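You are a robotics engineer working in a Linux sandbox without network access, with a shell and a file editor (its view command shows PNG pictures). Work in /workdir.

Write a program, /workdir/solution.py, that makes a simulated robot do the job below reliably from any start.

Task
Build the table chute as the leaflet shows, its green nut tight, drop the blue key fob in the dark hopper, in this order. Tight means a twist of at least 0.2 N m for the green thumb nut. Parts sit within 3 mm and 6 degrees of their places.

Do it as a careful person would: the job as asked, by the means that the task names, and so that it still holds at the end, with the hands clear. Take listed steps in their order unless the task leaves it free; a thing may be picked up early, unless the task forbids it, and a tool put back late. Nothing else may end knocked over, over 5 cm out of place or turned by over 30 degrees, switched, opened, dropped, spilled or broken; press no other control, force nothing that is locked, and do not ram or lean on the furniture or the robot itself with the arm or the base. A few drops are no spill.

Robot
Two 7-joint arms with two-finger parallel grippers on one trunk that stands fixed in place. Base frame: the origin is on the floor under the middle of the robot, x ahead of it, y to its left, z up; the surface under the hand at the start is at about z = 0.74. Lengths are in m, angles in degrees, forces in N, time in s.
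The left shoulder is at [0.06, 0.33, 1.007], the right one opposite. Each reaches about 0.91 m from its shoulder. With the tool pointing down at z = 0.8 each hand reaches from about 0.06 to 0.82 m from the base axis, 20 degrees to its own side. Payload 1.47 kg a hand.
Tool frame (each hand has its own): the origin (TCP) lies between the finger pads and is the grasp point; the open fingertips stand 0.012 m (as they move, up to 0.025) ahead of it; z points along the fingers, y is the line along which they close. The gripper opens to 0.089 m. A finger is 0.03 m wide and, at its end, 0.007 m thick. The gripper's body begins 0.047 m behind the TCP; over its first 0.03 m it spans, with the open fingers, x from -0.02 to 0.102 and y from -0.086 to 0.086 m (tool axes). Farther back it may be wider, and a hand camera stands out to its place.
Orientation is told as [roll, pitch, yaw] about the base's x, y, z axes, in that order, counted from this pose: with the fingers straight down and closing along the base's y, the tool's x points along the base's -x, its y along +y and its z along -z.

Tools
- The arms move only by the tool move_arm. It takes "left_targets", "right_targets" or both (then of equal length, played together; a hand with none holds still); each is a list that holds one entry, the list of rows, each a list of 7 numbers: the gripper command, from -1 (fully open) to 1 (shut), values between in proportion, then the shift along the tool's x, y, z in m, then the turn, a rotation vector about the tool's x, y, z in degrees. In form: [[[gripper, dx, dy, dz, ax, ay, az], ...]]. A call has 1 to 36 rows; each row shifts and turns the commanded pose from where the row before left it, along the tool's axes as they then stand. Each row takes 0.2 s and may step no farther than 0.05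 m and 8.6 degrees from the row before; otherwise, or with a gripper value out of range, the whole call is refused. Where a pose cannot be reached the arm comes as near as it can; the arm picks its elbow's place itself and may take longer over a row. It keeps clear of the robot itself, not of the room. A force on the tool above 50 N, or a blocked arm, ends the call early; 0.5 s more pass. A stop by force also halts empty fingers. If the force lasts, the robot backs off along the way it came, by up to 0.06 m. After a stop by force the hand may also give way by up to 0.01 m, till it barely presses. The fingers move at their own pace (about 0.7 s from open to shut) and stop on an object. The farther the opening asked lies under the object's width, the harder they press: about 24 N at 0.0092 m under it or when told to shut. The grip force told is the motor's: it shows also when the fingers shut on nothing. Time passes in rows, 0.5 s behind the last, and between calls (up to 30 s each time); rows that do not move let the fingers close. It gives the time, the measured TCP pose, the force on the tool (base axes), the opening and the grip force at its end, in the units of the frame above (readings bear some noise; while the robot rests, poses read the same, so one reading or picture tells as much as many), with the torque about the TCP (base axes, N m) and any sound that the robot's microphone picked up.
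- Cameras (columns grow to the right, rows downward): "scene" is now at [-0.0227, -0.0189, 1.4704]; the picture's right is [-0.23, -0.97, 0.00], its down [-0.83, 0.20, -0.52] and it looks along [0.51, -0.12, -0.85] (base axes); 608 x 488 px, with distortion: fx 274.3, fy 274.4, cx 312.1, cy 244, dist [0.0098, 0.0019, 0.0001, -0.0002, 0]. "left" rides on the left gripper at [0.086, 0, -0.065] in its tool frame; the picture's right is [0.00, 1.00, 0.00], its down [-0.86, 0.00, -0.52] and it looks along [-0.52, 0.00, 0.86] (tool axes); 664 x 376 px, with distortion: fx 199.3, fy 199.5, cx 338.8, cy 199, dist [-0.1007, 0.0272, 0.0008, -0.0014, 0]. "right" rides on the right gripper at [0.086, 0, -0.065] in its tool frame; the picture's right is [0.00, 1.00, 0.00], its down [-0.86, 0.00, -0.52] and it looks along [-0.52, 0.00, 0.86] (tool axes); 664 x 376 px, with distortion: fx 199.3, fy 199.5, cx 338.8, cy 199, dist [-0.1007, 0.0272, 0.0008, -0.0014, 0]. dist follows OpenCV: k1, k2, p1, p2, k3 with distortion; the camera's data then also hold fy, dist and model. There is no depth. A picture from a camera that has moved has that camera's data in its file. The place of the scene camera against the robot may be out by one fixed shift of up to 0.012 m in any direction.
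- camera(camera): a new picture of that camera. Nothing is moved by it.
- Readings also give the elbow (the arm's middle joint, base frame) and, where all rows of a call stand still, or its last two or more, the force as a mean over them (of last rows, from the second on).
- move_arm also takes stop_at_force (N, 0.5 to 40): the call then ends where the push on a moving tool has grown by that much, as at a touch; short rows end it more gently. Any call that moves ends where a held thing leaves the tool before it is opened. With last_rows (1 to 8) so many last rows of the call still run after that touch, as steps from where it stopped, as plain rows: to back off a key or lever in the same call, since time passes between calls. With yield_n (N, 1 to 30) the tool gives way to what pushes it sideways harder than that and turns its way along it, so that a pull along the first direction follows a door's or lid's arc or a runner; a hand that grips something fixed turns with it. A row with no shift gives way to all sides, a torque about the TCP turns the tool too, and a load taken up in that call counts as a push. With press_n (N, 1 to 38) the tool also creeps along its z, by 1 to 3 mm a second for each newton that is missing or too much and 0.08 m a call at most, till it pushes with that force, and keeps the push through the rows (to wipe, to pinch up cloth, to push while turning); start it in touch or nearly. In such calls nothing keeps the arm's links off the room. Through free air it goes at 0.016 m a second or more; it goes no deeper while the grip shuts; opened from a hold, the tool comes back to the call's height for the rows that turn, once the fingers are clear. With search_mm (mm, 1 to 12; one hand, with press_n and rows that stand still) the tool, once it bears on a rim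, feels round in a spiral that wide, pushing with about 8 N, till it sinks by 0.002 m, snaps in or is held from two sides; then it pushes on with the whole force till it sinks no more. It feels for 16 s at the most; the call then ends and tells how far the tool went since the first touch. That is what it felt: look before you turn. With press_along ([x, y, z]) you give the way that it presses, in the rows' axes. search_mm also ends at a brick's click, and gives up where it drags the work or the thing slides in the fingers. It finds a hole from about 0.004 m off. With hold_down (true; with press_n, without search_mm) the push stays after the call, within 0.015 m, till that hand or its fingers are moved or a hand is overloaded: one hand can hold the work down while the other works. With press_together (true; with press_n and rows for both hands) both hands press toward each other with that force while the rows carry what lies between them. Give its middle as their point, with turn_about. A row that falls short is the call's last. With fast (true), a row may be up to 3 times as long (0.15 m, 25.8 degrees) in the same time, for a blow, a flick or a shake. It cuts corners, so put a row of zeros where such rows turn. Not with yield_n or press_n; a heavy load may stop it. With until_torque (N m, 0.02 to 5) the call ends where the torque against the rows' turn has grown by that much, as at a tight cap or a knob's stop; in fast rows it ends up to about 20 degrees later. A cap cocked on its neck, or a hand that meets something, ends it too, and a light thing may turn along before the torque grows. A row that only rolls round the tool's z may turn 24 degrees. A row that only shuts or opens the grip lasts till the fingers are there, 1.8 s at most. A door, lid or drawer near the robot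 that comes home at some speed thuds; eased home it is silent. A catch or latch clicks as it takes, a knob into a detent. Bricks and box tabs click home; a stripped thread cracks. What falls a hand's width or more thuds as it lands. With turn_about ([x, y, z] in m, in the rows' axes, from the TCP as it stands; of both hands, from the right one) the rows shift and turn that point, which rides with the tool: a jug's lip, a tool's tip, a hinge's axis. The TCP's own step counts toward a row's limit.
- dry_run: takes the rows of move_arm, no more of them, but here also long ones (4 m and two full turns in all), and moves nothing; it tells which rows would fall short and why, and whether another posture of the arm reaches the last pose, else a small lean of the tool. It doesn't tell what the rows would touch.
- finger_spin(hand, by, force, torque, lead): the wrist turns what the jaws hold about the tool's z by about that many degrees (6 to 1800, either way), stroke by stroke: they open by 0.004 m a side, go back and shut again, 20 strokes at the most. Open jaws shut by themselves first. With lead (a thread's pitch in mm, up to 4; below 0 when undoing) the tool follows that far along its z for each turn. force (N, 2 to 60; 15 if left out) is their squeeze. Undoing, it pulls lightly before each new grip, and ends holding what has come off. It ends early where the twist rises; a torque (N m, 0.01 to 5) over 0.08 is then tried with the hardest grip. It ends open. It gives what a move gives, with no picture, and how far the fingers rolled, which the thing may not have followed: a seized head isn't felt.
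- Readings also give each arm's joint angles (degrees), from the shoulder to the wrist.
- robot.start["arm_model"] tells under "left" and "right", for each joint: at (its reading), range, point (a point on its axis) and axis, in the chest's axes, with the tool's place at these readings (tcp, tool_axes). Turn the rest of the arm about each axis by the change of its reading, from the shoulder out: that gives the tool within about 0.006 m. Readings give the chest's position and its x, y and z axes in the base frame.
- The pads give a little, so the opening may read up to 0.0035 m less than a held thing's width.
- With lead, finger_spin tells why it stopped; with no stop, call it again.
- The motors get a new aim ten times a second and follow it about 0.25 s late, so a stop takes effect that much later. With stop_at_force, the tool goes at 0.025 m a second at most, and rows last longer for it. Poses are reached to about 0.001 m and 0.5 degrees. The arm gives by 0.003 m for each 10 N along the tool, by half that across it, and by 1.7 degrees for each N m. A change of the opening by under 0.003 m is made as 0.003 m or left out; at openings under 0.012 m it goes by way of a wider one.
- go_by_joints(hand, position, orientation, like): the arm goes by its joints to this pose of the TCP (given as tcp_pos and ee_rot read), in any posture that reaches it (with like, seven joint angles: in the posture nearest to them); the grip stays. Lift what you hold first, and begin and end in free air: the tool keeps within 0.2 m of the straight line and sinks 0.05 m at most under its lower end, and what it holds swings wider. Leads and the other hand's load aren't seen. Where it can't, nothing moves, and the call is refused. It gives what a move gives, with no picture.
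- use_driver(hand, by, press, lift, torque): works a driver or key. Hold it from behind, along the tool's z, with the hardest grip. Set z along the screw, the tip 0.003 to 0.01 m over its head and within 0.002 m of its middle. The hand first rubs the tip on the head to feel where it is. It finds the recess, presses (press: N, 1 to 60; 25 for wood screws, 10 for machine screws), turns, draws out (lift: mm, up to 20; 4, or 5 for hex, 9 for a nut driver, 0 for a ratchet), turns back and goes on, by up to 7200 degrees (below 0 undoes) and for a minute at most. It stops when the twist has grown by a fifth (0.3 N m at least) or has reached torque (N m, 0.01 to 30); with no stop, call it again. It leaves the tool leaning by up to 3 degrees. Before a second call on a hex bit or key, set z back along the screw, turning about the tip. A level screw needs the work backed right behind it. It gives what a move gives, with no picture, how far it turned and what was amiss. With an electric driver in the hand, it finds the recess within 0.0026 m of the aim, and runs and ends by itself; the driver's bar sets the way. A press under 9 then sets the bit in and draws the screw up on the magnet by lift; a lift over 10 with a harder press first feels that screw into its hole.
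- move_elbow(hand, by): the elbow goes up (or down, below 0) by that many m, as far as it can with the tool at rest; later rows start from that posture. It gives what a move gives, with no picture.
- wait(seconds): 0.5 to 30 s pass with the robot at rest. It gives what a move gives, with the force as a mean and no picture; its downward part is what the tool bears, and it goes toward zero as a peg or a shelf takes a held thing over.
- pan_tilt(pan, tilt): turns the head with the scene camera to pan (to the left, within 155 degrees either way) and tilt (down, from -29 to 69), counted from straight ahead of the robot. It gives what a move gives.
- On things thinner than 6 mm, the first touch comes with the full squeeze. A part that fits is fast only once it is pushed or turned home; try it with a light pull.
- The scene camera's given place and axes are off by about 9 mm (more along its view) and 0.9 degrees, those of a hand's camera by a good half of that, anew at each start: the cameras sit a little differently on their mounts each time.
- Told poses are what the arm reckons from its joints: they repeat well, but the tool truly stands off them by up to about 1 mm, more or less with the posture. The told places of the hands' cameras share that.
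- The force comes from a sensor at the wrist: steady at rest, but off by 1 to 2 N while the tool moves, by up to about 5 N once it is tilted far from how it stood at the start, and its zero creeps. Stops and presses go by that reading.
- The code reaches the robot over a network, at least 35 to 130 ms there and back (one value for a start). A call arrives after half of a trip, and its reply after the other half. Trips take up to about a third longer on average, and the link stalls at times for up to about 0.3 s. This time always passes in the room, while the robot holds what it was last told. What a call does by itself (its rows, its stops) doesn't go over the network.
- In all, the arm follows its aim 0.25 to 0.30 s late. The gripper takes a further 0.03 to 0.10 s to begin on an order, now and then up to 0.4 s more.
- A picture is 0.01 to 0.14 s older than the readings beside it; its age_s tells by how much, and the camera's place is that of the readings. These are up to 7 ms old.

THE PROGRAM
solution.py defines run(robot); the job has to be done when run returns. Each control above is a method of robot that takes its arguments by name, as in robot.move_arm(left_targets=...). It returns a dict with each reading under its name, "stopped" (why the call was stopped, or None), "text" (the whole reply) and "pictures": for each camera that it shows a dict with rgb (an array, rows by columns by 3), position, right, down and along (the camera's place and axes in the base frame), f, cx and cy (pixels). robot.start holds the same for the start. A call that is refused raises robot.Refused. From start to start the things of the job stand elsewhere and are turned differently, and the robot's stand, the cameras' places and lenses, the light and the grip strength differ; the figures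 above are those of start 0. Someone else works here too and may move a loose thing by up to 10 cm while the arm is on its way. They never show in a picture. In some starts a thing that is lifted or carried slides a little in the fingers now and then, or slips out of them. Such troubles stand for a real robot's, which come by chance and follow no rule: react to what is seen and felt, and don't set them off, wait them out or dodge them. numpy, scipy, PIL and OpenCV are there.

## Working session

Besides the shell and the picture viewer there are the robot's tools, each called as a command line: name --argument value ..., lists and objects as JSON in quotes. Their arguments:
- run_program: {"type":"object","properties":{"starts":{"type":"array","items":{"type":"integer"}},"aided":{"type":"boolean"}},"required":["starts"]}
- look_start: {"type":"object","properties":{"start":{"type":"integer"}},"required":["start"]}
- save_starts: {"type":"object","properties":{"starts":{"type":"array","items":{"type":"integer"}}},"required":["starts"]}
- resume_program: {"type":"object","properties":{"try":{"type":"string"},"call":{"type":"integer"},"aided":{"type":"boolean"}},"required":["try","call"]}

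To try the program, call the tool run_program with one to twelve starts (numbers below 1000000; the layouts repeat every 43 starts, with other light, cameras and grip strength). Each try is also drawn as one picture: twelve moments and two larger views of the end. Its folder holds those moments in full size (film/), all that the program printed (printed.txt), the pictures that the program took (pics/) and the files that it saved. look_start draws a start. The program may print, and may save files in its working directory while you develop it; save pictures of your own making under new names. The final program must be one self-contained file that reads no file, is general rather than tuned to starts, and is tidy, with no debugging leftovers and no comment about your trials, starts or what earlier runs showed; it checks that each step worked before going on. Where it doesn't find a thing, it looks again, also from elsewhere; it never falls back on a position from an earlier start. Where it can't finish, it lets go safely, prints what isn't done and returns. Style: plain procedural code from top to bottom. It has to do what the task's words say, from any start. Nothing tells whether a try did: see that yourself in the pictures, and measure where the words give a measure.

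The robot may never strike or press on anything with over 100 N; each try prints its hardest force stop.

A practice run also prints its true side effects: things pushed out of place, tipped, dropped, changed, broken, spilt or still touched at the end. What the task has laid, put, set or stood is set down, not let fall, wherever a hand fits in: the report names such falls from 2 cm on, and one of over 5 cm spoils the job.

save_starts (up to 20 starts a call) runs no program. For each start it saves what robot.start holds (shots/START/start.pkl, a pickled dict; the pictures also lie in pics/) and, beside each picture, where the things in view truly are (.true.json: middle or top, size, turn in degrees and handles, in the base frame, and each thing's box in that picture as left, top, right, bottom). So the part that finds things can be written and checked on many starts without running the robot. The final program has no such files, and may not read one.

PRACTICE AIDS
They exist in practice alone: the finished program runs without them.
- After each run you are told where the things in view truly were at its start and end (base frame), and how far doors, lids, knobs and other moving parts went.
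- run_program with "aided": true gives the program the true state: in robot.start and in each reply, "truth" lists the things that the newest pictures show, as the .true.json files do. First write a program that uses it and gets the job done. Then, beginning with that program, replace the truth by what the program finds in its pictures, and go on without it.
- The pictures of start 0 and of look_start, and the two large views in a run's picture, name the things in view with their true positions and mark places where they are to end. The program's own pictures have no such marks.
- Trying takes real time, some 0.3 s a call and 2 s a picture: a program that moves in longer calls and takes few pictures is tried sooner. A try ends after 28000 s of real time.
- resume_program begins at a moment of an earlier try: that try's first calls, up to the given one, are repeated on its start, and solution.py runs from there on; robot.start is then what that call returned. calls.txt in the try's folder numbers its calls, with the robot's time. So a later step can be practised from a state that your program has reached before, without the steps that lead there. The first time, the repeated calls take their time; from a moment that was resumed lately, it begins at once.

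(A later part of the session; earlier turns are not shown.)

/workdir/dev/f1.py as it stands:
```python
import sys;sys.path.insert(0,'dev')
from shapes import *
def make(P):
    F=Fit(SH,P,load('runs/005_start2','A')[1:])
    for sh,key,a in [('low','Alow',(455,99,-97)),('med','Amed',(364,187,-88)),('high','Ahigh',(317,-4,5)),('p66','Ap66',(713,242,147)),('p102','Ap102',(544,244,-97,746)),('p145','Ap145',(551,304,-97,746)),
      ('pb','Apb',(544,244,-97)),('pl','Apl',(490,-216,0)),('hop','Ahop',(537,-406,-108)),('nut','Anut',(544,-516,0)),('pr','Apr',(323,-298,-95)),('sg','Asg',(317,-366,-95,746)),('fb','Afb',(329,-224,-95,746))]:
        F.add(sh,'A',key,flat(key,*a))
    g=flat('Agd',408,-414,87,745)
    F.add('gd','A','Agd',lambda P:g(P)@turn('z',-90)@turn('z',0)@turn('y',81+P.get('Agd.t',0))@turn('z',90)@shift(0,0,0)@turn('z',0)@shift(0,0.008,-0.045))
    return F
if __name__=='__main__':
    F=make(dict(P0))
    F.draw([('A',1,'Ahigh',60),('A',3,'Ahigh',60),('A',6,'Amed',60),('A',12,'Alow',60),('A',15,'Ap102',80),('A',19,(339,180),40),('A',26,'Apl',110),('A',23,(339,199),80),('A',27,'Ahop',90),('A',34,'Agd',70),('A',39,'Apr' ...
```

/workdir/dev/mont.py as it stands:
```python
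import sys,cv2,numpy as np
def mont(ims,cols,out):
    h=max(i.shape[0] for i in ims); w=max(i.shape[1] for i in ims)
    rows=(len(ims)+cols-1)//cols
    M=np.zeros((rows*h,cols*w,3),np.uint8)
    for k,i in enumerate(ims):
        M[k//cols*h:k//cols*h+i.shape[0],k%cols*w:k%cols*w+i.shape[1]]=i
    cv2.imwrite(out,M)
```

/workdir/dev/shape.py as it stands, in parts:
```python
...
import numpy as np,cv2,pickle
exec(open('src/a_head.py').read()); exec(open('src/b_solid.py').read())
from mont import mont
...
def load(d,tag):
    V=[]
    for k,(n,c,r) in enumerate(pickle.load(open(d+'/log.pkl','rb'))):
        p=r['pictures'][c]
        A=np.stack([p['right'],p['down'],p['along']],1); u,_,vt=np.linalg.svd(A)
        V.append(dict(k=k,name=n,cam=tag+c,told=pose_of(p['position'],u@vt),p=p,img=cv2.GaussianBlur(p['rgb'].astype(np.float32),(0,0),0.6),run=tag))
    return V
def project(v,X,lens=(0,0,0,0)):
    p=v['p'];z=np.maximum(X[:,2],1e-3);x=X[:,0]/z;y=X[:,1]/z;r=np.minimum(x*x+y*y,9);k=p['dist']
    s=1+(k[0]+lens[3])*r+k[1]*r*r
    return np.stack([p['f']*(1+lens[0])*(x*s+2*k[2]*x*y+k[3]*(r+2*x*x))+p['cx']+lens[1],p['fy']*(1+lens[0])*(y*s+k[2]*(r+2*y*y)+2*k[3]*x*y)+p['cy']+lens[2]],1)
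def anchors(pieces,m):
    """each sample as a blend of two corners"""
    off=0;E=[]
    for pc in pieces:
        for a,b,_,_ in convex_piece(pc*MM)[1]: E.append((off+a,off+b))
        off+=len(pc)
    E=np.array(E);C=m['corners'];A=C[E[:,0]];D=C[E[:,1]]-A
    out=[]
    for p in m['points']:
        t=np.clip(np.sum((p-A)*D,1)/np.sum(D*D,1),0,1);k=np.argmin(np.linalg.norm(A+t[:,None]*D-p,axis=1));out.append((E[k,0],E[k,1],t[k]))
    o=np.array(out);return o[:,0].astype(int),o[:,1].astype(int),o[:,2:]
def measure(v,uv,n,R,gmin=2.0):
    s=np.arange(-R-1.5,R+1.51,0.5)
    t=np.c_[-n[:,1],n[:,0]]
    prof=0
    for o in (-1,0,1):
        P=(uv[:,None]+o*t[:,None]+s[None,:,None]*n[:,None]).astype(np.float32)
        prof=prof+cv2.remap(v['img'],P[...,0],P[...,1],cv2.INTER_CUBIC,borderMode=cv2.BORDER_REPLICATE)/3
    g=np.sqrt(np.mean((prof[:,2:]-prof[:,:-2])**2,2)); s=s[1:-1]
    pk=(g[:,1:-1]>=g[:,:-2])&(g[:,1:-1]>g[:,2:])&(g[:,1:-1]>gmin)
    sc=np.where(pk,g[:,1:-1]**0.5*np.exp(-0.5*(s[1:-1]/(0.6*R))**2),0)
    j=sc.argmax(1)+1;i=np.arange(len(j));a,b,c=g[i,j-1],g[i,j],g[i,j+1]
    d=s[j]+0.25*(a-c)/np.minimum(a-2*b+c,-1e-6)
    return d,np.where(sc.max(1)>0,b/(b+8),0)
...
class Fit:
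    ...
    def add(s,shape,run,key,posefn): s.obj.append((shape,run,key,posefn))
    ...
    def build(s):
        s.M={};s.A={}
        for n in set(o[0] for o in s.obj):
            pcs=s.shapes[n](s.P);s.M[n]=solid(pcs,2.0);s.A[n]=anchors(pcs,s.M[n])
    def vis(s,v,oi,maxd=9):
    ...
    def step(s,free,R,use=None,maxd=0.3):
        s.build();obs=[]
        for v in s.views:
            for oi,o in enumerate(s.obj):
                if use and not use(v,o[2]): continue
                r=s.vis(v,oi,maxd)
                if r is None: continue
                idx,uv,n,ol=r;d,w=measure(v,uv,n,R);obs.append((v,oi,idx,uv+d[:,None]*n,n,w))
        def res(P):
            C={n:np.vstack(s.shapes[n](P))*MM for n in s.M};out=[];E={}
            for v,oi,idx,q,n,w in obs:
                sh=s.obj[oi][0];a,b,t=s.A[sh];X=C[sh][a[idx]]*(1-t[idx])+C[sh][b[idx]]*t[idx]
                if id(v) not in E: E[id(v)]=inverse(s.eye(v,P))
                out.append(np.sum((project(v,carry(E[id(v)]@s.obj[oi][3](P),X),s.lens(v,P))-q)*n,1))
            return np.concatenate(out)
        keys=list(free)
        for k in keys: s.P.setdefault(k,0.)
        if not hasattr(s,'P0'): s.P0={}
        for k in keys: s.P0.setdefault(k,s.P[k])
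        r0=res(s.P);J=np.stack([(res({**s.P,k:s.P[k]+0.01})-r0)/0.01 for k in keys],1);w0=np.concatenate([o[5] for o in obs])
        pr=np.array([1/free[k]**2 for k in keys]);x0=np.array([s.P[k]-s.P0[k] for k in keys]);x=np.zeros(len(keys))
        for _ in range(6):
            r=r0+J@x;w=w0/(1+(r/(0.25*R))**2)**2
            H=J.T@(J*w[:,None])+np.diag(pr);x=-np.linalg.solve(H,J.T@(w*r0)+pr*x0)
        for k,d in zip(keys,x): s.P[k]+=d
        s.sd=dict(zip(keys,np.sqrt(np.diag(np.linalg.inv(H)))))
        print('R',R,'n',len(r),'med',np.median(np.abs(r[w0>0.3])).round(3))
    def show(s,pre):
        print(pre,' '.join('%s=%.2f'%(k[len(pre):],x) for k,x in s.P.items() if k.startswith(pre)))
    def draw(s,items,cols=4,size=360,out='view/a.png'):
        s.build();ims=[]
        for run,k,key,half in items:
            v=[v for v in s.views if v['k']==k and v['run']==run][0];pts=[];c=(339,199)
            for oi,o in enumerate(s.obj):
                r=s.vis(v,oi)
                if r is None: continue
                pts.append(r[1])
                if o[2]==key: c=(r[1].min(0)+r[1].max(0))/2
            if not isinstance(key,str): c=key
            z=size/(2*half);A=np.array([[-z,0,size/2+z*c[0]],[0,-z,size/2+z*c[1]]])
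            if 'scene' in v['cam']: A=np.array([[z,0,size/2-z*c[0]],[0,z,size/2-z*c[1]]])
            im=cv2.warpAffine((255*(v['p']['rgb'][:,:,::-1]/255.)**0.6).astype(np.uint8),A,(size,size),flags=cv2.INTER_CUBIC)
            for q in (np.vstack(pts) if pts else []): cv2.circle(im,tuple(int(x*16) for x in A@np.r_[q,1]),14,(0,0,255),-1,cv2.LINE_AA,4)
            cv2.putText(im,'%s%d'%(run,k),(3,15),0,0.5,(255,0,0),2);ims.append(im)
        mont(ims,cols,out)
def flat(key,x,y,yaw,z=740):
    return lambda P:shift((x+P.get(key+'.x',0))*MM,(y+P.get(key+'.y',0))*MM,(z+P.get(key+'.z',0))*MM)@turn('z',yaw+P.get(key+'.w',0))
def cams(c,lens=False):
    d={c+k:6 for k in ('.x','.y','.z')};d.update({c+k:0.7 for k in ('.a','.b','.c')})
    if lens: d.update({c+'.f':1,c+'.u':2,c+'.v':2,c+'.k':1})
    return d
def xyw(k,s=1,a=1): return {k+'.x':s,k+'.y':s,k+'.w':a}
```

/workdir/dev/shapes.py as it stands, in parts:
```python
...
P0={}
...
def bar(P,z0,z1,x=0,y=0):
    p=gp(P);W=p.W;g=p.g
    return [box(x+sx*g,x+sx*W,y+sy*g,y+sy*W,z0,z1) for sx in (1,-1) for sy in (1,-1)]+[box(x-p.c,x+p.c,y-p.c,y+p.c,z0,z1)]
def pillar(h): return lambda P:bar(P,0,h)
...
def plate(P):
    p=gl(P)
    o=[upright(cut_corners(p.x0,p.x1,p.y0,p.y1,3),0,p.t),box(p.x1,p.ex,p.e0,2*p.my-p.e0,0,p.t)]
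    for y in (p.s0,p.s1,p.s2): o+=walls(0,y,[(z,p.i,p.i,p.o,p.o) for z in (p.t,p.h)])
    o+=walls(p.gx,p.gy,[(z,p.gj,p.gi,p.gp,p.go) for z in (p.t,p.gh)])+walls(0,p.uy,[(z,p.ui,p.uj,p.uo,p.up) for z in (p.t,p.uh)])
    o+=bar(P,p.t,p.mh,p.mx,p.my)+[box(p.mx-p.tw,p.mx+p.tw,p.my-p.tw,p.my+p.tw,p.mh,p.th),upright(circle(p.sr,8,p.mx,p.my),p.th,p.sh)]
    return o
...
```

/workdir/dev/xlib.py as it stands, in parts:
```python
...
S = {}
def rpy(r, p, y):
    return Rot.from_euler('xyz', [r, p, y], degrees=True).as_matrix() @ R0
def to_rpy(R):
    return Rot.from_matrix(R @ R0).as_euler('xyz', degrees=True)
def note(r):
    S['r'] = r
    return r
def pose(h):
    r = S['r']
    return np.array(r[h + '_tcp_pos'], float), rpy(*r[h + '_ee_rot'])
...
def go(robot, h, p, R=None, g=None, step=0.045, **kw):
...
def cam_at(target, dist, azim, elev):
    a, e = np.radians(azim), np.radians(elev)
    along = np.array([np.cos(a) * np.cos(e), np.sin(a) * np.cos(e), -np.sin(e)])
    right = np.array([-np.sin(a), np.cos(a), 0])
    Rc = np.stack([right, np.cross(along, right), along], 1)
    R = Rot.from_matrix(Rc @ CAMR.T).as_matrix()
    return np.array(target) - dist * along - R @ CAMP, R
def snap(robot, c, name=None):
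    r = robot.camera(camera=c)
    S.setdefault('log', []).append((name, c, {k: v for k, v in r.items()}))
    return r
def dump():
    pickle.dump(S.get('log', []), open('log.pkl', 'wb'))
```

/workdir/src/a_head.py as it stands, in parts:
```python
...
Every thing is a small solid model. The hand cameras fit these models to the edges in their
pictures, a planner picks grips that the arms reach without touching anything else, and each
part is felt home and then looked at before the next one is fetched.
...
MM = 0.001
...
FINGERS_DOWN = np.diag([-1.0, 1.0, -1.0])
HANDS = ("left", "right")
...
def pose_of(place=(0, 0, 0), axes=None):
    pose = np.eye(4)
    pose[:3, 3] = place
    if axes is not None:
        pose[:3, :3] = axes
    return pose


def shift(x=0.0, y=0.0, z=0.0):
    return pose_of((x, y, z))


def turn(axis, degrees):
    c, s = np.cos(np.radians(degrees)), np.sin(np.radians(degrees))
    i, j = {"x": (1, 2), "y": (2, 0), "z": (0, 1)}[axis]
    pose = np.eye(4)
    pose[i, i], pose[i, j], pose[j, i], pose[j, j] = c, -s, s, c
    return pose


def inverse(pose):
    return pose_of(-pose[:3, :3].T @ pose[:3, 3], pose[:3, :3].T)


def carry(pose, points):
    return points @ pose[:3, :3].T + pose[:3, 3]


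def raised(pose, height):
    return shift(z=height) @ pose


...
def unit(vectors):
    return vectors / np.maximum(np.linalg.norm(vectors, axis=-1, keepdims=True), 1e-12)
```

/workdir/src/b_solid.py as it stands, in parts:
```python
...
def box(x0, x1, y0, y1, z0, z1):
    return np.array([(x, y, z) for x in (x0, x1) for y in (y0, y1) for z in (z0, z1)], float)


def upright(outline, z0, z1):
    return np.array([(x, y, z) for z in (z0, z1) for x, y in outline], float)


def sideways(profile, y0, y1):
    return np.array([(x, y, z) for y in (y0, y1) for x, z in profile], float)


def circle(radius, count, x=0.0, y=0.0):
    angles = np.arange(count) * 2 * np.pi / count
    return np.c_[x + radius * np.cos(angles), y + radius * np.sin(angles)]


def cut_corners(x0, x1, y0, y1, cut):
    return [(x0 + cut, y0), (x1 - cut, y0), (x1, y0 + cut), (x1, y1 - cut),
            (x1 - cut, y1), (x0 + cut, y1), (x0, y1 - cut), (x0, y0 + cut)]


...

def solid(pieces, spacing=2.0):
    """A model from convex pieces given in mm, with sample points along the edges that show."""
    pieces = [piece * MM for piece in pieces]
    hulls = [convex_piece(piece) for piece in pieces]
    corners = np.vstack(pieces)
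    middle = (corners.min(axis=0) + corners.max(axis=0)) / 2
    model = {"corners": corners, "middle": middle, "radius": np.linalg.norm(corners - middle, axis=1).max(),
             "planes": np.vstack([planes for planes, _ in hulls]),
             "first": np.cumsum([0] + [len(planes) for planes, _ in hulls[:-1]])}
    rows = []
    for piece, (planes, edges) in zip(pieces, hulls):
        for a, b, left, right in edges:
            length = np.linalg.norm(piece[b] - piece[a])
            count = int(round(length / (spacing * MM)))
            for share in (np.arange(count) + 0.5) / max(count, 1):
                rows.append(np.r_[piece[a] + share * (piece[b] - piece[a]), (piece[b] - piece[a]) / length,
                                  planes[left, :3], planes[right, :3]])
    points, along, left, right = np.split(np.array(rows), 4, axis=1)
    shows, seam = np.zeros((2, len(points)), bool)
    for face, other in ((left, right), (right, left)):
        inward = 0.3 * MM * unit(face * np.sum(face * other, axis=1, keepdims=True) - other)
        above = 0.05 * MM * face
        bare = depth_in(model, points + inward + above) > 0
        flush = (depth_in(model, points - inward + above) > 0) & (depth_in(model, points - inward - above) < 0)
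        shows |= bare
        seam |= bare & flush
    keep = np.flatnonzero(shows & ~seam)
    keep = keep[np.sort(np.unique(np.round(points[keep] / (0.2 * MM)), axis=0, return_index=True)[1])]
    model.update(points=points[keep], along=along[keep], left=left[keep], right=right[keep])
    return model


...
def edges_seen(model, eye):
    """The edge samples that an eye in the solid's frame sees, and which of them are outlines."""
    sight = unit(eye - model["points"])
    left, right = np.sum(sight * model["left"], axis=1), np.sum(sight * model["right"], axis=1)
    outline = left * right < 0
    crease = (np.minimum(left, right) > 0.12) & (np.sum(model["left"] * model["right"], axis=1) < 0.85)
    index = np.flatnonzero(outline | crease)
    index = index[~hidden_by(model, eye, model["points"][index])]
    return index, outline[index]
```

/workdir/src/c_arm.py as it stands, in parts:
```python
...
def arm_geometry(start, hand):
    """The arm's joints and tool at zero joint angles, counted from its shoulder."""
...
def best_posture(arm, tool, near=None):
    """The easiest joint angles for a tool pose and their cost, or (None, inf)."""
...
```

```bash
cd /workdir; cat > dev/x3.py <<'E'
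def jgo(robot, h, T):
    q, c = best_posture(ARM[h], T)
    if q is None:
        print('no ik', h, T[:3, 3]); return False
    t0 = S['r']['time']; q0 = np.array(S['r'][h + '_joint angles'])
    try:
        r = note(robot.go_by_joints(hand=h, position=[float(v) for v in T[:3, 3]], orientation=[float(v) for v in to_rpy(T[:3, :3])], like=[float(v) for v in q]))
    except robot.Refused as e:
        print('refused', h, T[:3, 3], q.round(), e); return False
    print(h, 'dt %.1f maxdq %.0f' % (r['time'] - t0, np.abs(q - q0).max()), 'dq', np.round(r[h + '_joint angles'] - q, 1), 'err', np.round((r[h + '_tcp_pos'] - T[:3, 3]) * 1000, 1), r['stopped'])
    return True
def view(robot, h, name, c, d, az, el):
    T = pose_of(*cam_at(c, d, az, el))
    p0, Ra = pose(h)
    if p0[2] < 1.05: go(robot, h, [p0[0], p0[1], 1.06])
    U = raised(T, max(0, 1.06 - T[2, 3]))
    if jgo(robot, h, U):
        if T[2, 3] < 1.06: go(robot, h, T[:3, 3], T[:3, :3])
        snap(robot, h, name)
def grip(robot, h, w):
    S[h] = 1 - 2 * w / 0.089
    r = note(robot.move_arm(**{h + '_targets': [[[S[h], 0, 0, 0, 0, 0, 0]]]}))
    print('grip', w, r[h + '_grip_width'], r['time'])
ARM = {}
def run(robot):
    note(robot.start)
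    for h in HANDS: ARM[h] = arm_geometry(robot.start, h)
    D = pose_of(axes=FINGERS_DOWN)
    jgo(robot, 'right', shift(0.25, -0.55, 1.12) @ turn('z', -90) @ D)
    print(S['r']['text'][:300])
    for a in [([0.49, 0.044, 0.76], 0.17, 0, 60), ([0.49, 0.01, 0.76], 0.16, 0, 88), ([0.49, 0.044, 0.76], 0.19, -90, 62), ([0.49, 0.0, 0.76], 0.18, 90, 65),([0.49, 0.0, 0.76], 0.19, 150, 75),
              ([0.57, 0.112, 0.975], 0.135, 0, 60), ([0.57, 0.112, 0.975], 0.135, -90, 50), ([0.57, 0.112, 0.975], 0.135, 90, 85)]:
        view(robot, 'left', 'plate', *a)
    T = shift(0.40, 0.02, 1.02) @ pose_of(axes=np.array([[0, 0, 1], [-1, 0, 0], [0, -1, 0]]).T)
    jgo(robot, 'left', shift(0.35, 0.25, 1.15) @ turn('z', 60) @ D)
    for a in [([0.49, -0.19, 0.76], 0.16, 90, 70), ([0.49, -0.19, 0.76], 0.16, 180, 70)]:
        view(robot, 'right', 'plate', *a)
    go(robot, 'right', pose('right')[0] + [0, -0.1, 0.2])
    jgo(robot, 'right', pose_of(*cam_at([0.38, 0.07, 1.02], 0.29, 90, 80)))
    for roll in (0, 90, 180):
        if not jgo(robot, 'left', T @ turn('z', roll)): continue
        for w in (0.089, 0.056, 0.02, 0.0) if roll != 90 else (0.089, 0.02):
            grip(robot, 'left', w)
            r = snap(robot, 'right', 'hand%d' % roll); S['log'][-1][2]['state'] = S['r']
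            if roll == 0 or w == 0.089: r = snap(robot, 'scene', 'hand%d' % roll); S['log'][-1][2]['state'] = S['r']
    jgo(robot, 'right', shift(0.25, -0.55, 1.12) @ turn('z', -90) @ D)
    jgo(robot, 'right', shift(0.45, -0.55, 0.95) @ turn('z', 180) @ turn('y', 30) @ D)
    for w in (0.089, 0.07, 0.056, 0.04, 0.02, 0.0):
        grip(robot, 'right', w); snap(robot, 'right', 'self'); S['log'][-1][2]['state'] = S['r']
    dump()
E
cat src/a_head.py src/c_arm.py dev/xlib.py dev/x3.py > solution.py
```

```text
(no output)
```

run_program --starts '[34]'

```text
start 34: the program ran to its end; ended at 103 s after 80 calls; force stops 0; side effects: none; picture: runs/006_start34/film.png
truly, at the start (base frame, m): short pillar middle [0.344, 0.214, 0.773], turned -31.0 degrees; low slide section middle [0.436, 0.249, 0.774], turned -105.0 degrees; medium pillar middle [0.642, 0.383, 0.797], turned -114.0 degrees; medium slide section middle [0.328, 0.337, 0.777], turned -60.0 degrees; tall pillar middle [0.667, 0.438, 0.818], turned -114.0 degrees; high-walled slide section middle [0.62, 0.181, 0.781], turned 21.0 degrees; dark hopper middle [0.489, -0.244, 0.762], turned 89.0 degrees; green sign middle [0.35, -0.358, 0.763], turned -80.0 degrees; orange dish guard middle [0.459, -0.381, 0.745], turned -26.0 degrees; green thumb nut middle [0.537, -0.471, 0.747], turned 89.0 degrees; blue key fob middle [0.325, -0.217, 0.755], turned -80.0 degrees; dark hopper top [0.517, -0.245, 0.754], turned 89.0 degrees; clear dish middle [0.361, 0.076, 0.769], turned 77.0 degrees
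truly, at the end (base frame, m): short pillar middle [0.344, 0.214, 0.773], turned -31.0 degrees; low slide section middle [0.436, 0.249, 0.774], turned -105.0 degrees; medium pillar middle [0.642, 0.383, 0.797], turned -114.0 degrees; medium slide section middle [0.328, 0.337, 0.777], turned -60.0 degrees; tall pillar middle [0.667, 0.438, 0.818], turned -114.0 degrees; high-walled slide section middle [0.62, 0.181, 0.781], turned 21.0 degrees; dark hopper middle [0.489, -0.244, 0.762], turned 89.0 degrees; green sign middle [0.35, -0.358, 0.763], turned -80.0 degrees; orange dish guard middle [0.459, -0.381, 0.745], turned -26.0 degrees; green thumb nut middle [0.537, -0.471, 0.747], turned 89.0 degrees; blue key fob middle [0.325, -0.217, 0.755], turned -80.0 degrees; dark hopper top [0.517, -0.245, 0.754], turned 89.0 degrees; clear dish middle [0.361, 0.076, 0.769], turned 77.0 degrees; print board middle [0.338, -0.291, 0.751], turned -80.0 degrees; chute leaflet middle [0.743, -0.121, 0.873], turned -86.0 degrees
.1038 1.0273] err [-0.1 -0.1  0.9] rot [0.1, -8.8, -90.0] F [0.1, -0.1, -0.3] w 0.0888 stop None J [15.2, 13.0, 6.2, 91.9, 7.1, 72.1, 109.2]
go left [0.5699 0.1037 1.06  ] err [-0.2  0.2 -1.6] rot [0.0, -8.7, -89.9] F [-0.3, -0.2, -0.5] w 0.0888 stop None J [15.3, 13.0, 6.2, 86.8, 6.9, 77.1, 109.9]
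left dt 4.7 maxdq 198 dq [-5.7  0.   6.1  0.1 -0.8 -0.2  0.7] err [-0.2 -0.1  0.5] None
go left [0.57   0.1487 1.0132] err [-0.7  0.1 -0.5] rot [0.1, 26.2, 90.1] F [-0.7, -0.6, 0.1] w 0.0888 stop None J [0.2, 8.2, 10.2, 103.8, 26.8, 65.8, -90.3]
left dt 1.6 maxdq 40 dq [ 1.  -0.3 -0.8  0.2 -0.1 -0.2  0.4] err [-0.5  0.4  0.1] None
right dt 5.7 maxdq 250 dq [ 4.7  0.5 -4.5 -0.2 -0.4  0.3  0. ] err [-0.1  0.2 -0.2] None
go right [ 0.49   -0.173   0.8299] err [ 0.3 -0.2  0.3] rot [-0.1, 11.3, 89.7] F [-0.6, 0.4, 0.1] w 0.0888 stop None J [-28.9, 21.6, 55.6, 123.8, -35.0, 54.5, 139.2]
go right [ 0.4903 -0.1732  1.06  ] err [-0.1 -0.8 -0.3] rot [-0.4, 11.2, 89.7] F [-0.2, 0.4, -0.2] w 0.0888 stop None J [-36.5, -1.8, 60.8, 102.4, -8.8, 82.9, 115.9]
right dt 2.7 maxdq 96 dq [-0.2 -0.1  0.3  0.2 -0.1 -0.2  0.3] err [-0.3 -0.  -0.4] None
go right [ 0.473  -0.19    0.8299] err [-0.2  0.4  0.5] rot [-0.1, 11.0, -179.7] F [-0.2, -0.1, 0.2] w 0.0888 stop None J [10.2, 1.5, 9.1, 144.2, -9.1, 24.2, 27.0]
go right [ 0.4728 -0.2896  1.0304] err [-0.7  0.5 -1. ] rot [-0.3, 11.2, -179.7] F [0.3, 0.4, 0.0] w 0.0888 stop None J [5.9, -21.1, 0.2, 130.8, -0.9, 59.2, 6.1]
no ik right [0.38       0.0763075  1.21388806]
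solution.py:249: UserWarning: Gimbal lock detected. Setting third angle to zero since it is not possible to uniquely determine all angles.
  if not jgo(robot, 'left', T @ turn('z', roll)): continue
left dt 2.6 maxdq 93 dq [ 0.2 -0.7 -0.3 -0.  -1.2 -0.2  0.9] err [ 0.  -0.2  0. ] None
grip 0.089 0.0888 70.1
grip 0.056 0.0559 71.8
grip 0.02 0.0199 73.1
grip 0.0 0.0 74.3
left dt 6.2 maxdq 269 dq [ 0.  -0.2  0.1  0.1 -0.6 -0.4  0.5] err [ 0.2  0.1 -0.1] None
grip 0.089 0.0888 81.8
grip 0.02 0.0196 83.4
left dt 2.6 maxdq 90 dq [-0.1  1.4  0.  -0.3  2.5  1.3 -1.8] err [ 0.3  0.  -0.1] None
grip 0.089 0.0883 87.2
grip 0.056 0.0556 88.6
grip 0.02 0.0196 89.6
grip 0.0 0.0 90.7
right dt 3.6 maxdq 140 dq [ 0.6 -0.1 -0.3 -0.1 -0.3  0.   0.3] err [ 0.  -0.2  0.4] None
right dt 2.4 maxdq 84 dq [ 0.1 -0.1 -0.2  0.1  0.   0.   0. ] err [-0.6  0.3 -0.4] None
grip 0.089 0.0888 97.5
grip 0.07 0.0701 98.6
grip 0.056 0.0559 99.7
grip 0.04 0.04 100.7
grip 0.02 0.0199 101.8
grip 0.0 0.0 102.9
```

```bash
cd /workdir; ls runs; grep -v "^go" runs/*start34/printed.txt | cut -c1-220 | head -30
```

```text
004_start4
005_start2
006_start34
right dt 2.9 maxdq 109 dq [ 0.5 -0.2 -0.3  0.2 -0.1 -0.2  0.2] err [ 0.   0.  -0.5] None
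time: 2.9
left_tcp_pos: [0.3699, 0.1278, 1.1429]
left_ee_rot: [0.1, 0.1, 0.0]
left_force: [-0.2, 0.0, -0.3]
left_moment: [-0.01, -0.03, 0.0]
left_grip_width: 0.0888
left_grip_force: 0.1
left_joint angles: [55.9, -20.2, -17.6, 107.0, -6.0, 92.3, -140.9]
left_elbow: [0.0429, 0.3839, 1.2991]
right_tcp_
left dt 1.6 maxdq 29 dq [ 0.1 -0.2 -0.1  0.2  0.1 -0.3 -0.2] err [0.2 0.1 0. ] None
no ik left [0.52776705 0.01       1.06      ]
left dt 6.1 maxdq 269 dq [-3.3 -0.   3.7  0.1 -0.5  0.   0.5] err [-0.8 -0.3 -0.5] None
left dt 4.3 maxdq 180 dq [-5.5  0.   6.   0.1 -0.9 -0.1  0.8] err [-0.5 -0.6 -0.2] None
left dt 2.1 maxdq 66 dq [-7.4 -0.2  7.2  0.3  0.7 -0.4 -0.4] err [-0.6 -0.2 -0.4] None
left dt 3.9 maxdq 162 dq [-0.3  0.3  0.4 -0.3 -0.2  0.2  0.1] err [ 0.6 -0.1 -0.3] None
left dt 5.9 maxdq 262 dq [ 0.8 -0.  -1.  -0.1  0.2 -0.   0.1] err [ 0.2 -0.  -0.1] None
left dt 4.7 maxdq 198 dq [-5.7  0.   6.1  0.1 -0.8 -0.2  0.7] err [-0.2 -0.1  0.5] None
left dt 1.6 maxdq 40 dq [ 1.  -0.3 -0.8  0.2 -0.1 -0.2  0.4] err [-0.5  0.4  0.1] None
right dt 5.7 maxdq 250 dq [ 4.7  0.5 -4.5 -0.2 -0.4  0.3  0. ] err [-0.1  0.2 -0.2] None
right dt 2.7 maxdq 96 dq [-0.2 -0.1  0.3  0.2 -0.1 -0.2  0.3] err [-0.3 -0.  -0.4] None
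no ik right [0.38       0.0763075  1.21388806]
solution.py:249: UserWarning: Gimbal lock detected. Setting third angle to zero since it is not possible to uniquely determine all angles.
  if not jgo(robot, 'left', T @ turn('z', roll)): continue
left dt 2.6 maxdq 93 dq [ 0.2 -0.7 -0.3 -0.  -1.2 -0.2  0.9] err [ 0.  -0.2  0. ] None
grip 0.089 0.0888 70.1
grip 0.056 0.0559 71.8
grip 0.02 0.0199 73.1
grip 0.0 0.0 74.3
```

```bash
cd /workdir; cat > dev/m5.py <<'E'
import sys;sys.path.insert(0,'dev')
from mont import *; from cam import *
L=pickle.load(open('runs/006_start34/log.pkl','rb'));ims=[]
for k,(n,c,r) in enumerate(L):
    print(k,n,c,end='; ')
    if c=='scene':
        p=r['pictures'][c]; i=enh(p['rgb'])[130:290,170:400]
        i=cv2.resize(i,None,fx=2,fy=2,interpolation=cv2.INTER_CUBIC); cv2.putText(i,f'{k} {n}',(5,20),0,0.6,(0,0,255),2); ims.append(i)
for k,(n,c,r) in enumerate(L):
    if n=='self' and k%2==0 or k==len(L)-1:
        i=cv2.resize(enh(r['pictures'][c]['rgb'])[::-1,::-1][:230,90:560],None,fx=0.97,fy=0.97);cv2.putText(i,f'{k} {n}',(5,20),0,0.6,(0,0,255),2); ims.append(i)
mont(ims[:9],3,'view/a.png')
E
python3 dev/m5.py
```

```text
0 plate left; 1 plate left; 2 plate left; 3 plate left; 4 plate left; 5 plate left; 6 plate left; 7 plate right; 8 plate right; 9 hand0 right; 10 hand0 scene; 11 hand0 right; 12 hand0 scene; 13 hand0 right; 14 hand0 scene; 15 hand0 right; 16 hand0 scene; 17 hand90 right; 18 hand90 scene; 19 hand90 right; 20 hand180 right; 21 hand180 scene; 22 hand180 right; 23 hand180 right; 24 hand180 right; 25 self right; 26 self right; 27 self right; 28 self right; 29 self right; 30 self right; 
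```

View /workdir/view/a.png

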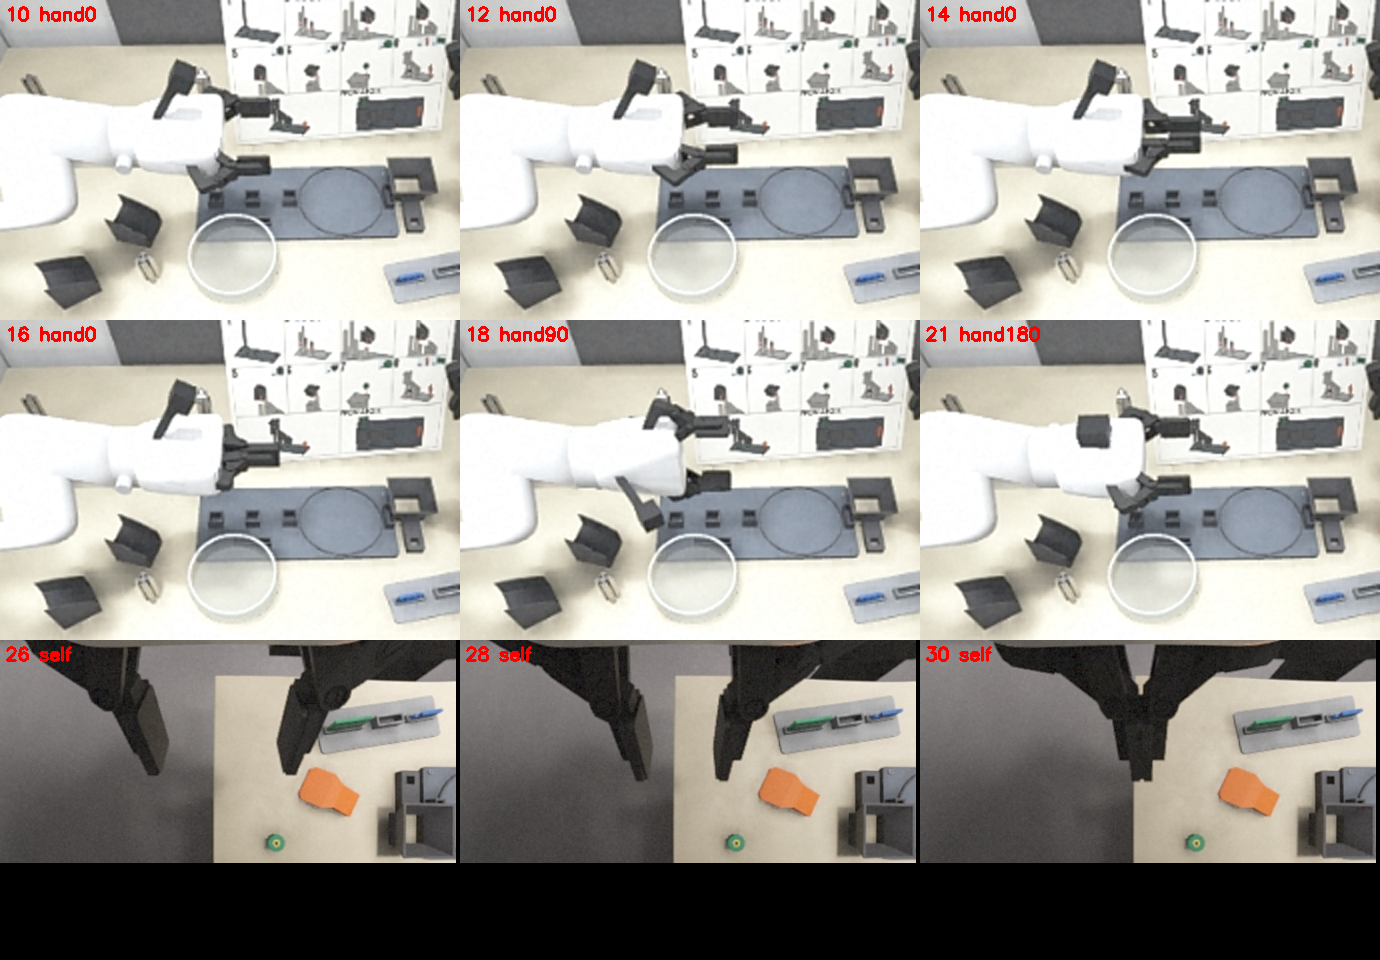

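```bash
cd /workdir; python3 - <<'E'
import re
s=open('src/b_solid.py').read()
s=s.replace('''def solid(pieces, spacing=2.0):
    """A model from convex pieces given in mm, with sample points along the edges that show."""''','''def solid(pieces, spacing=2.0, marks=()):
    """A model from convex pieces (mm), with sample points along the edges that show.

    Marks are further lines on its faces, each as (one end, other end, the face's normal).
    """''')
s=s.replace('''    rows = []
    for piece, (planes, edges) in zip(pieces, hulls):
        for a, b, left, right in edges:
            length = np.linalg.norm(piece[b] - piece[a])
            count = int(round(length / (spacing * MM)))
            for share in (np.arange(count) + 0.5) / max(count, 1):
                rows.append(np.r_[piece[a] + share * (piece[b] - piece[a]), (piece[b] - piece[a]) / length,
                                  planes[left, :3], planes[right, :3]])
    points, along, left, right = np.split(np.array(rows), 4, axis=1)
    shows, seam = np.zeros((2, len(points)), bool)
''','''    lines = [(piece[a], piece[b], planes[left, :3], planes[right, :3], 0)
             for piece, (planes, edges) in zip(pieces, hulls) for a, b, left, right in edges]
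    lines += [(np.array(a) * MM, np.array(b) * MM, normal, normal, 1) for a, b, normal in marks]
    rows = []
    for a, b, left, right, is_mark in lines:
        count = int(round(np.linalg.norm(b - a) / (spacing * MM)))
        rows += [np.r_[a + (k + 0.5) / count * (b - a), unit(b - a), left, right, is_mark] for k in range(count)]
    points, along, left, right, is_mark = np.split(np.array(rows), [3, 6, 9, 12], axis=1)
    is_mark = is_mark[:, 0] > 0
    shows, seam = np.zeros((2, len(points)), bool)
''')
s=s.replace('np.flatnonzero(shows & ~seam)','np.flatnonzero(shows & ~seam | is_mark)')
s=s.replace('''right=right[keep])
''','''right=right[keep],
                 sharp=(is_mark | (np.sum(left * right, axis=1) < 0.85))[keep])
''')
s=s.replace('''(np.sum(model["left"] * model["right"], axis=1) < 0.85)''','''model["sharp"]''')
open('src/b_solid.py','w').write(s)
s=open('dev/shape.py').read()
s=s.replace("def measure(v,uv,n,R,gmin=2.0):","""def room(uv,n,ol):
    t=np.c_[-n[:,1],n[:,0]]
    o=n@uv.T-np.sum(n*uv,1)[:,None]; a=t@uv.T-np.sum(t*uv,1)[:,None]
    near=(np.abs(a)<2)&(np.abs(n@n.T)>0.9)&(np.abs(o)>0.35)
    return np.where(near&(o<0),o,-99).max(1),np.where(near&(o>0),o,99).min(1)
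def measure(v,uv,n,R,ol,gmin=2.0):
    lo,hi=room(uv,n,ol)""")
s=s.replace("    sc=np.where(pk,","    pk&=(s[1:-1]>np.where(ol&(lo>-2.5),-99,lo/2)[:,None])&(s[1:-1]<np.where(ol&(hi<2.5),99,hi/2)[:,None])&(ol|(np.minimum(-lo,hi)>2.2))[:,None]\n    sc=np.where(pk,")
s=s.replace("measure(v,uv,n,R);","measure(v,uv,n,R,ol);")
s=s.replace("def anchors(pieces,m):","def anchors(pieces,m,marks):")
s=s.replace("    E=np.array(E);C=m['corners'];","    E=np.array(E+[(off+2*i,off+2*i+1) for i in range(len(marks))]);C=allc((pieces,marks))*MM;")
s=s.replace("def room(","def split(x): return x if isinstance(x,tuple) else (x,[])\ndef allc(x):\n    p,m=split(x);return np.vstack(list(p)+[np.array(k[:2],float) for k in m])\ndef room(")
s=s.replace("pcs=s.shapes[n](s.P);s.M[n]=solid(pcs,2.0);s.A[n]=anchors(pcs,s.M[n])","pcs,mk=split(s.shapes[n](s.P));s.M[n]=solid(pcs,2.5,mk);s.A[n]=anchors(pcs,s.M[n],mk)")
s=s.replace("np.vstack(s.shapes[n](P))*MM","allc(s.shapes[n](P))*MM")
open('dev/shape.py','w').write(s)
s=open('dev/shapes.py').read()
s=s.replace('''    return [box(x+sx*g,x+sx*W,y+sy*g,y+sy*W,z0,z1) for sx in (1,-1) for sy in (1,-1)]+[box(x-p.c,x+p.c,y-p.c,y+p.c,z0,z1)]''',
'''    return [box(x-W,x+W,y-W,y+W,z0,z1)],[((x+W*a-s*g*b,y+W*b+s*g*a,z0),(x+W*a-s*g*b,y+W*b+s*g*a,z1),(a,b,0)) for a,b in((1,0),(0,1),(-1,0),(0,-1)) for s in (1,-1)]''')
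s=s.replace("o+=bar(P,p.t,p.mh,p.mx,p.my)+[","b,mk=bar(P,p.t,p.mh,p.mx,p.my);o+=b+[").replace("    return o\n","    return o,mk\n")
open('dev/shapes.py','w').write(s)
E
cat > dev/f3.py <<'E'
import sys;sys.path.insert(0,'dev')
from f1 import *
def addB(F):
    F.views+=[v for v in load('runs/006_start34','B') if v['name'] in('plate','self') or v['k']==21]
    for sh,key,a in [('low','Blow',(436,249,-105)),('med','Bmed',(328,337,-60)),('high','Bhigh',(620,181,21)),('p66','Bp66',(344,214,-31)),
      ('pl','Bpl',(490,-116,0)),('hop','Bhop',(517,-245,89)),('nut','Bnut',(537,-471,0)),('pr','Bpr',(338,-291,-80))]:
        F.add(sh,'B',key,flat(key,*a))
if __name__=='__main__':
    P=pickle.load(open('dev/P2.pkl','rb'));P.update({'low/t':3,'med/t':3,'high/t':3,'pl/go':34,'pl/gi':31,'pl/gj':3,'pr/x':-5,'high/f1':8,'high/f0':50})
    F=make(P);addB(F)
    free={**cams('Bleft'),**cams('Bright'),**cams('Bscene')}
    for k in '.x .y .z'.split(): free['Bscene'+k]=10
    for R in (12,8,5,3): F.step(free,R,lambda v,k:k[0]=='B',0.95)
    F.views=[v for v in F.views if v['name']!='self' and 'scene' not in v['cam']]
    free={**cams('Aleft'),**cams('Aright'),**cams('Bleft'),**cams('Bright')}
    for k in P0: free[k]=1
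    for o in F.obj: free.update(xyw(o[2],.5,.5))
    free.update({'Agd.z':2,'Agd.t':1,'Agd.x':5,'Ahigh.x':2,'Bhigh.x':2,'Bhigh.y':2})
    for v in F.views: free.update({'v%s%d.%s'%(v['run'],v['k'],a):0.15 for a in 'xyz'})
    for R in (4,3,2.5,2,2): F.step(free,R,maxd=0.27)
    for k in ('Aleft','Aright','Bleft','Bright','Bscene','low/','med/','high/','hop/','nut/','pil/','pb/','pl/','gd/','pr/','sg/','fb/','Agd','Apl','Bpl','Ahigh','Bhigh','Alow','Amed','Ahop'): F.show(k)
    d=np.array([[F.P['v%s%d.%s'%(v['run'],v['k'],a)] for a in 'xyz'] for v in F.views]);print(d.std(0),np.abs(d).max(0))
    pickle.dump(F.P,open('dev/P3.pkl','wb'))
    F.draw([('A',1,'Ahigh',60),('A',3,'Ahigh',60),('A',7,'Amed',60),('B',0,(339,185),70),('B',2,(339,199),70),('B',4,(339,199),30),('B',5,(339,199),30),('B',7,(339,190),50)])
E
time python3 dev/f3.py
```

```text
R 12 n 27212 med 0.909
R 8 n 27433 med 0.576
R 5 n 27403 med 0.502
R 3 n 27340 med 0.452
R 4 n 41572 med 0.313
R 3 n 41336 med 0.302
R 2.5 n 41303 med 0.298
R 2 n 41388 med 0.299
R 2 n 41386 med 0.295
Aleft .x=-5.20 .y=-0.14 .z=-5.10 .a=0.39 .b=-0.00 .c=0.04
Aright .x=-1.01 .y=0.47 .z=-5.90 .a=-0.26 .b=-0.22 .c=0.37
Bleft .x=2.12 .y=-2.51 .z=-1.89 .a=-0.14 .b=-0.21 .c=-0.43
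Bright .x=-3.62 .y=-2.01 .z=-1.42 .a=0.02 .b=0.18 .c=-0.07
Bscene .x=-0.26 .y=-1.62 .z=10.39 .a=-1.22 .b=-0.53 .c=-0.58
low/ L=32.46 W=27.87 t=2.74 h0=68.30 h1=64.03 h2=57.14 h3=47.89 h4=36.44 f0=40.32 f1=7.95
med/ L=32.43 W=27.78 t=2.64 h0=75.41 h1=69.66 h2=60.99 h3=49.85 h4=36.60 f0=47.32 f1=7.79
high/ L=34.50 W=27.80 t=2.69 h=82.79 r=21.90 f0=50.23 f1=8.25
hop/ i0=24.00 o0=27.73 z1=14.36 i1=37.80 o1=41.35 h=43.94 aw=15.92 al=97.54 ah=13.99 hy=81.72 hw=7.47
nut/ r=13.61 h=12.87
pil/ W=9.74 g=2.31 c=4.12
pb/ L=89.89 W=29.53 t=6.48 h=22.34 i=11.64 o=14.26 d=59.99
pl/ x0=-79.99 x1=79.82 y0=-98.43 y1=263.10 t=7.86 h=27.38 i=10.52 o=13.65 s0=93.80 s1=161.11 s2=228.09 mx=79.68 my=227.42 ex=102.66 e0=199.51 mh=225.54 tw=6.68 th=238.63 sr=2.60 sh=247.99 gx=-50.77 gy=160.67 gi=31.54 gj=2.79 go=33.66 gp=5.52 gh=18.35 uy=-88.28 ui=20.49 uj=5.29 uo=23.44 up=7.47 uh=24.63
gd/ w=20.17 t=2.49 z1=35.33 z2=54.17 W=28.93 z3=90.47 y3=16.43 T=3.00 c=5.99
pr/ L=109.57 W=36.03 t=5.45 h=21.43 i=19.63 j=6.27 o=25.01 p=8.75 x=-5.07 sx=67.80 si=31.11 sj=4.08 so=33.56 sp=6.11 sh=13.84 fx=-74.76 fi=23.74 fj=4.11 fo=26.32 fp=6.56 fh=11.33
sg/ L=29.94 t=2.36 h=33.26
fb/ L=23.32 t=2.72 h=18.23 c=0.10
Agd .x=-1.15 .y=0.56 .w=0.21 .z=-0.56 .t=1.38
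Apl .x=-0.11 .y=0.94 .w=-0.27
Bpl .x=0.16 .y=-0.16 .w=0.08
Ahigh .x=0.16 .y=1.03 .w=-0.07
Bhigh .x=-1.45 .y=-1.17 .w=-0.14
Alow .x=0.90 .y=0.83 .w=-0.03
Amed .x=1.51 .y=0.86 .w=0.30
Ahop .x=-0.43 .y=0.32 .w=-0.01
[0.14 0.15 0.08] [0.37 0.45 0.24]
real	0m39.969s
user	0m50.577s
sys	0m1.447s
```

View /workdir/view/a.png

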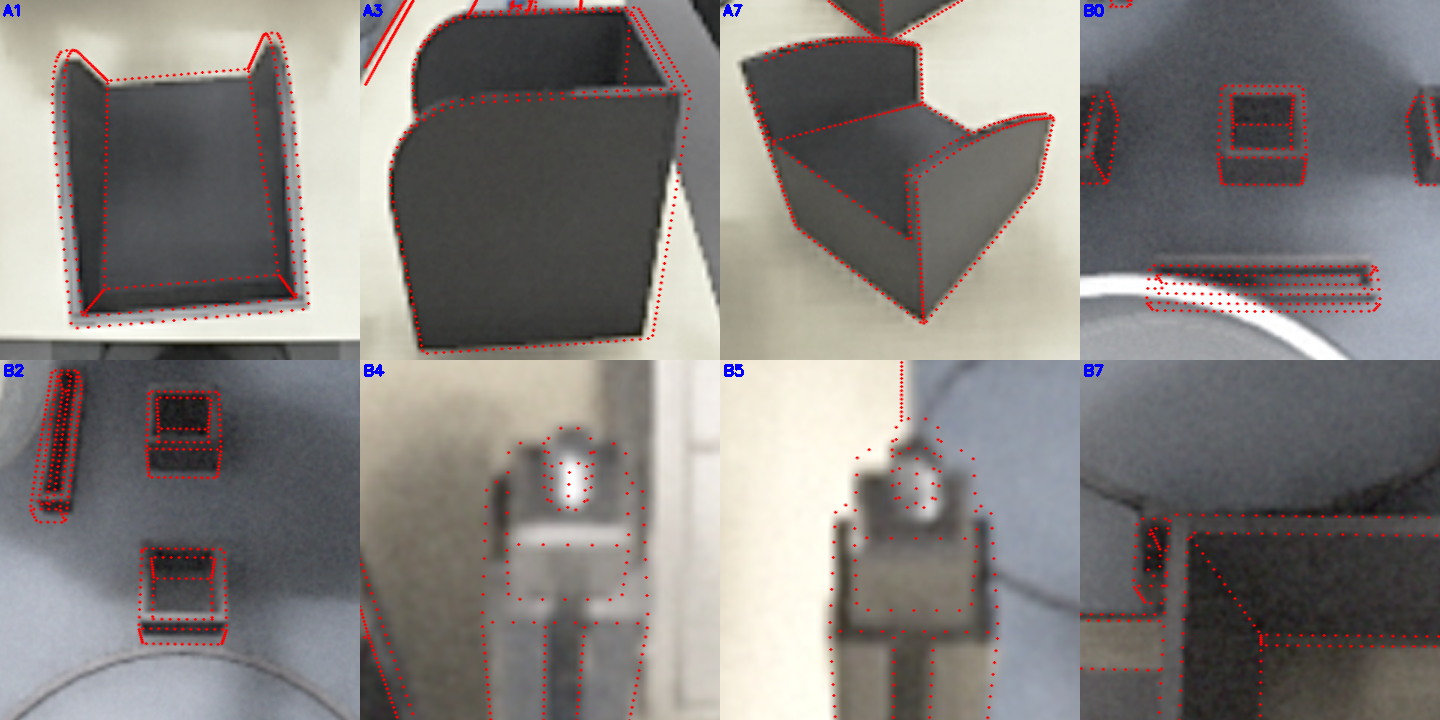

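```bash
cd /workdir; cat > dev/h1.py <<'E'
import sys;sys.path.insert(0,'dev')
from f3 import *
from xlib import rpy
def slab(outline,hx): return np.array([(x,y,z) for x in(-hx,hx) for y,z in outline],float)
def hand(w):
    y=w/2+26; z=-90.9+np.sqrt(55**2-(y-35)**2)
    f=[slab([(w/2,z+18),(w/2+7,z+18),(w/2+7,z+61),(w/2,z+61)],15),
       slab([(w/2+3,z+10),(y+8,z-7),(y+8,z+5),(y-7,z+24),(w/2+12,z+50),(w/2+3,z+50)],10),
       slab([(y+8,z),(y-8,z),(28,-90),(38,-98),((y+35)/2+15,(z-91)/2-6)],8),
       slab([(y-10,z+20),(y-22,z+15),(14,-72),(27,-80)],15)]
    f+=[p*[1,-1,1] for p in f]
    body=np.vstack([upright(cut_corners(-20,20,-47,47,8),-47,-60),upright(cut_corners(-26,26,-53,53,12),-80,-85),upright(circle(39,12),-135,-150)])
    cam=np.array([np.array([86,0,-65])+a*np.array([0,1,0])+b*np.array([-.855,0,-.518])+c*np.array([-.518,0,.855]) for a in(-15,15) for b in(-13,13) for c in(-26,-2)])
    return f+[body,upright(circle(41,12),-150,-215),cam,sideways([(30,-125),(36,-133),(100,-85),(94,-77)],-7,7)]
if __name__=='__main__':
  P=pickle.load(open('dev/P3.pkl','rb'));F=Fit(SH,P,[]);V=load('runs/006_start34','B');L=pickle.load(open('runs/006_start34/log.pkl','rb'));ims=[]
  for k in (10,14,18,21,25,29):
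    v=V[k];st=L[k][2]['state'];h='left' if k<25 else 'right'
    T=pose_of(st[h+'_tcp_pos'],rpy(*st[h+'_ee_rot']));m=solid(hand(st[h+'_grip_width']*1000) [:(99 if k<25 else 9)],3)
    C=inverse(F.eye(v,P))@T;idx,ol=edges_seen(m,inverse(C)[:3,3]);X=carry(C,m['points'][idx]);uv=project(v,X[X[:,2]>0.01])
    if k<25: z=3.6;A=np.array([[z,0,-z*200],[0,z,-z*150]])
    else: z=1.9;A=np.array([[-z,0,z*380],[0,-z,z*376]])@np.eye(3);A[0,2]=z*465
    im=cv2.warpAffine((255*(v['p']['rgb'][:,:,::-1]/255.)**0.6).astype(np.uint8),A,(480,360),flags=cv2.INTER_CUBIC)
    for q in uv: cv2.circle(im,tuple(int(x*16) for x in A@np.r_[q,1]),14,(0,0,255),-1,cv2.LINE_AA,4)
    ims.append(im)
  mont(ims,3,'view/a.png')
E
python3 dev/h1.py
```

```text
(no output)
```

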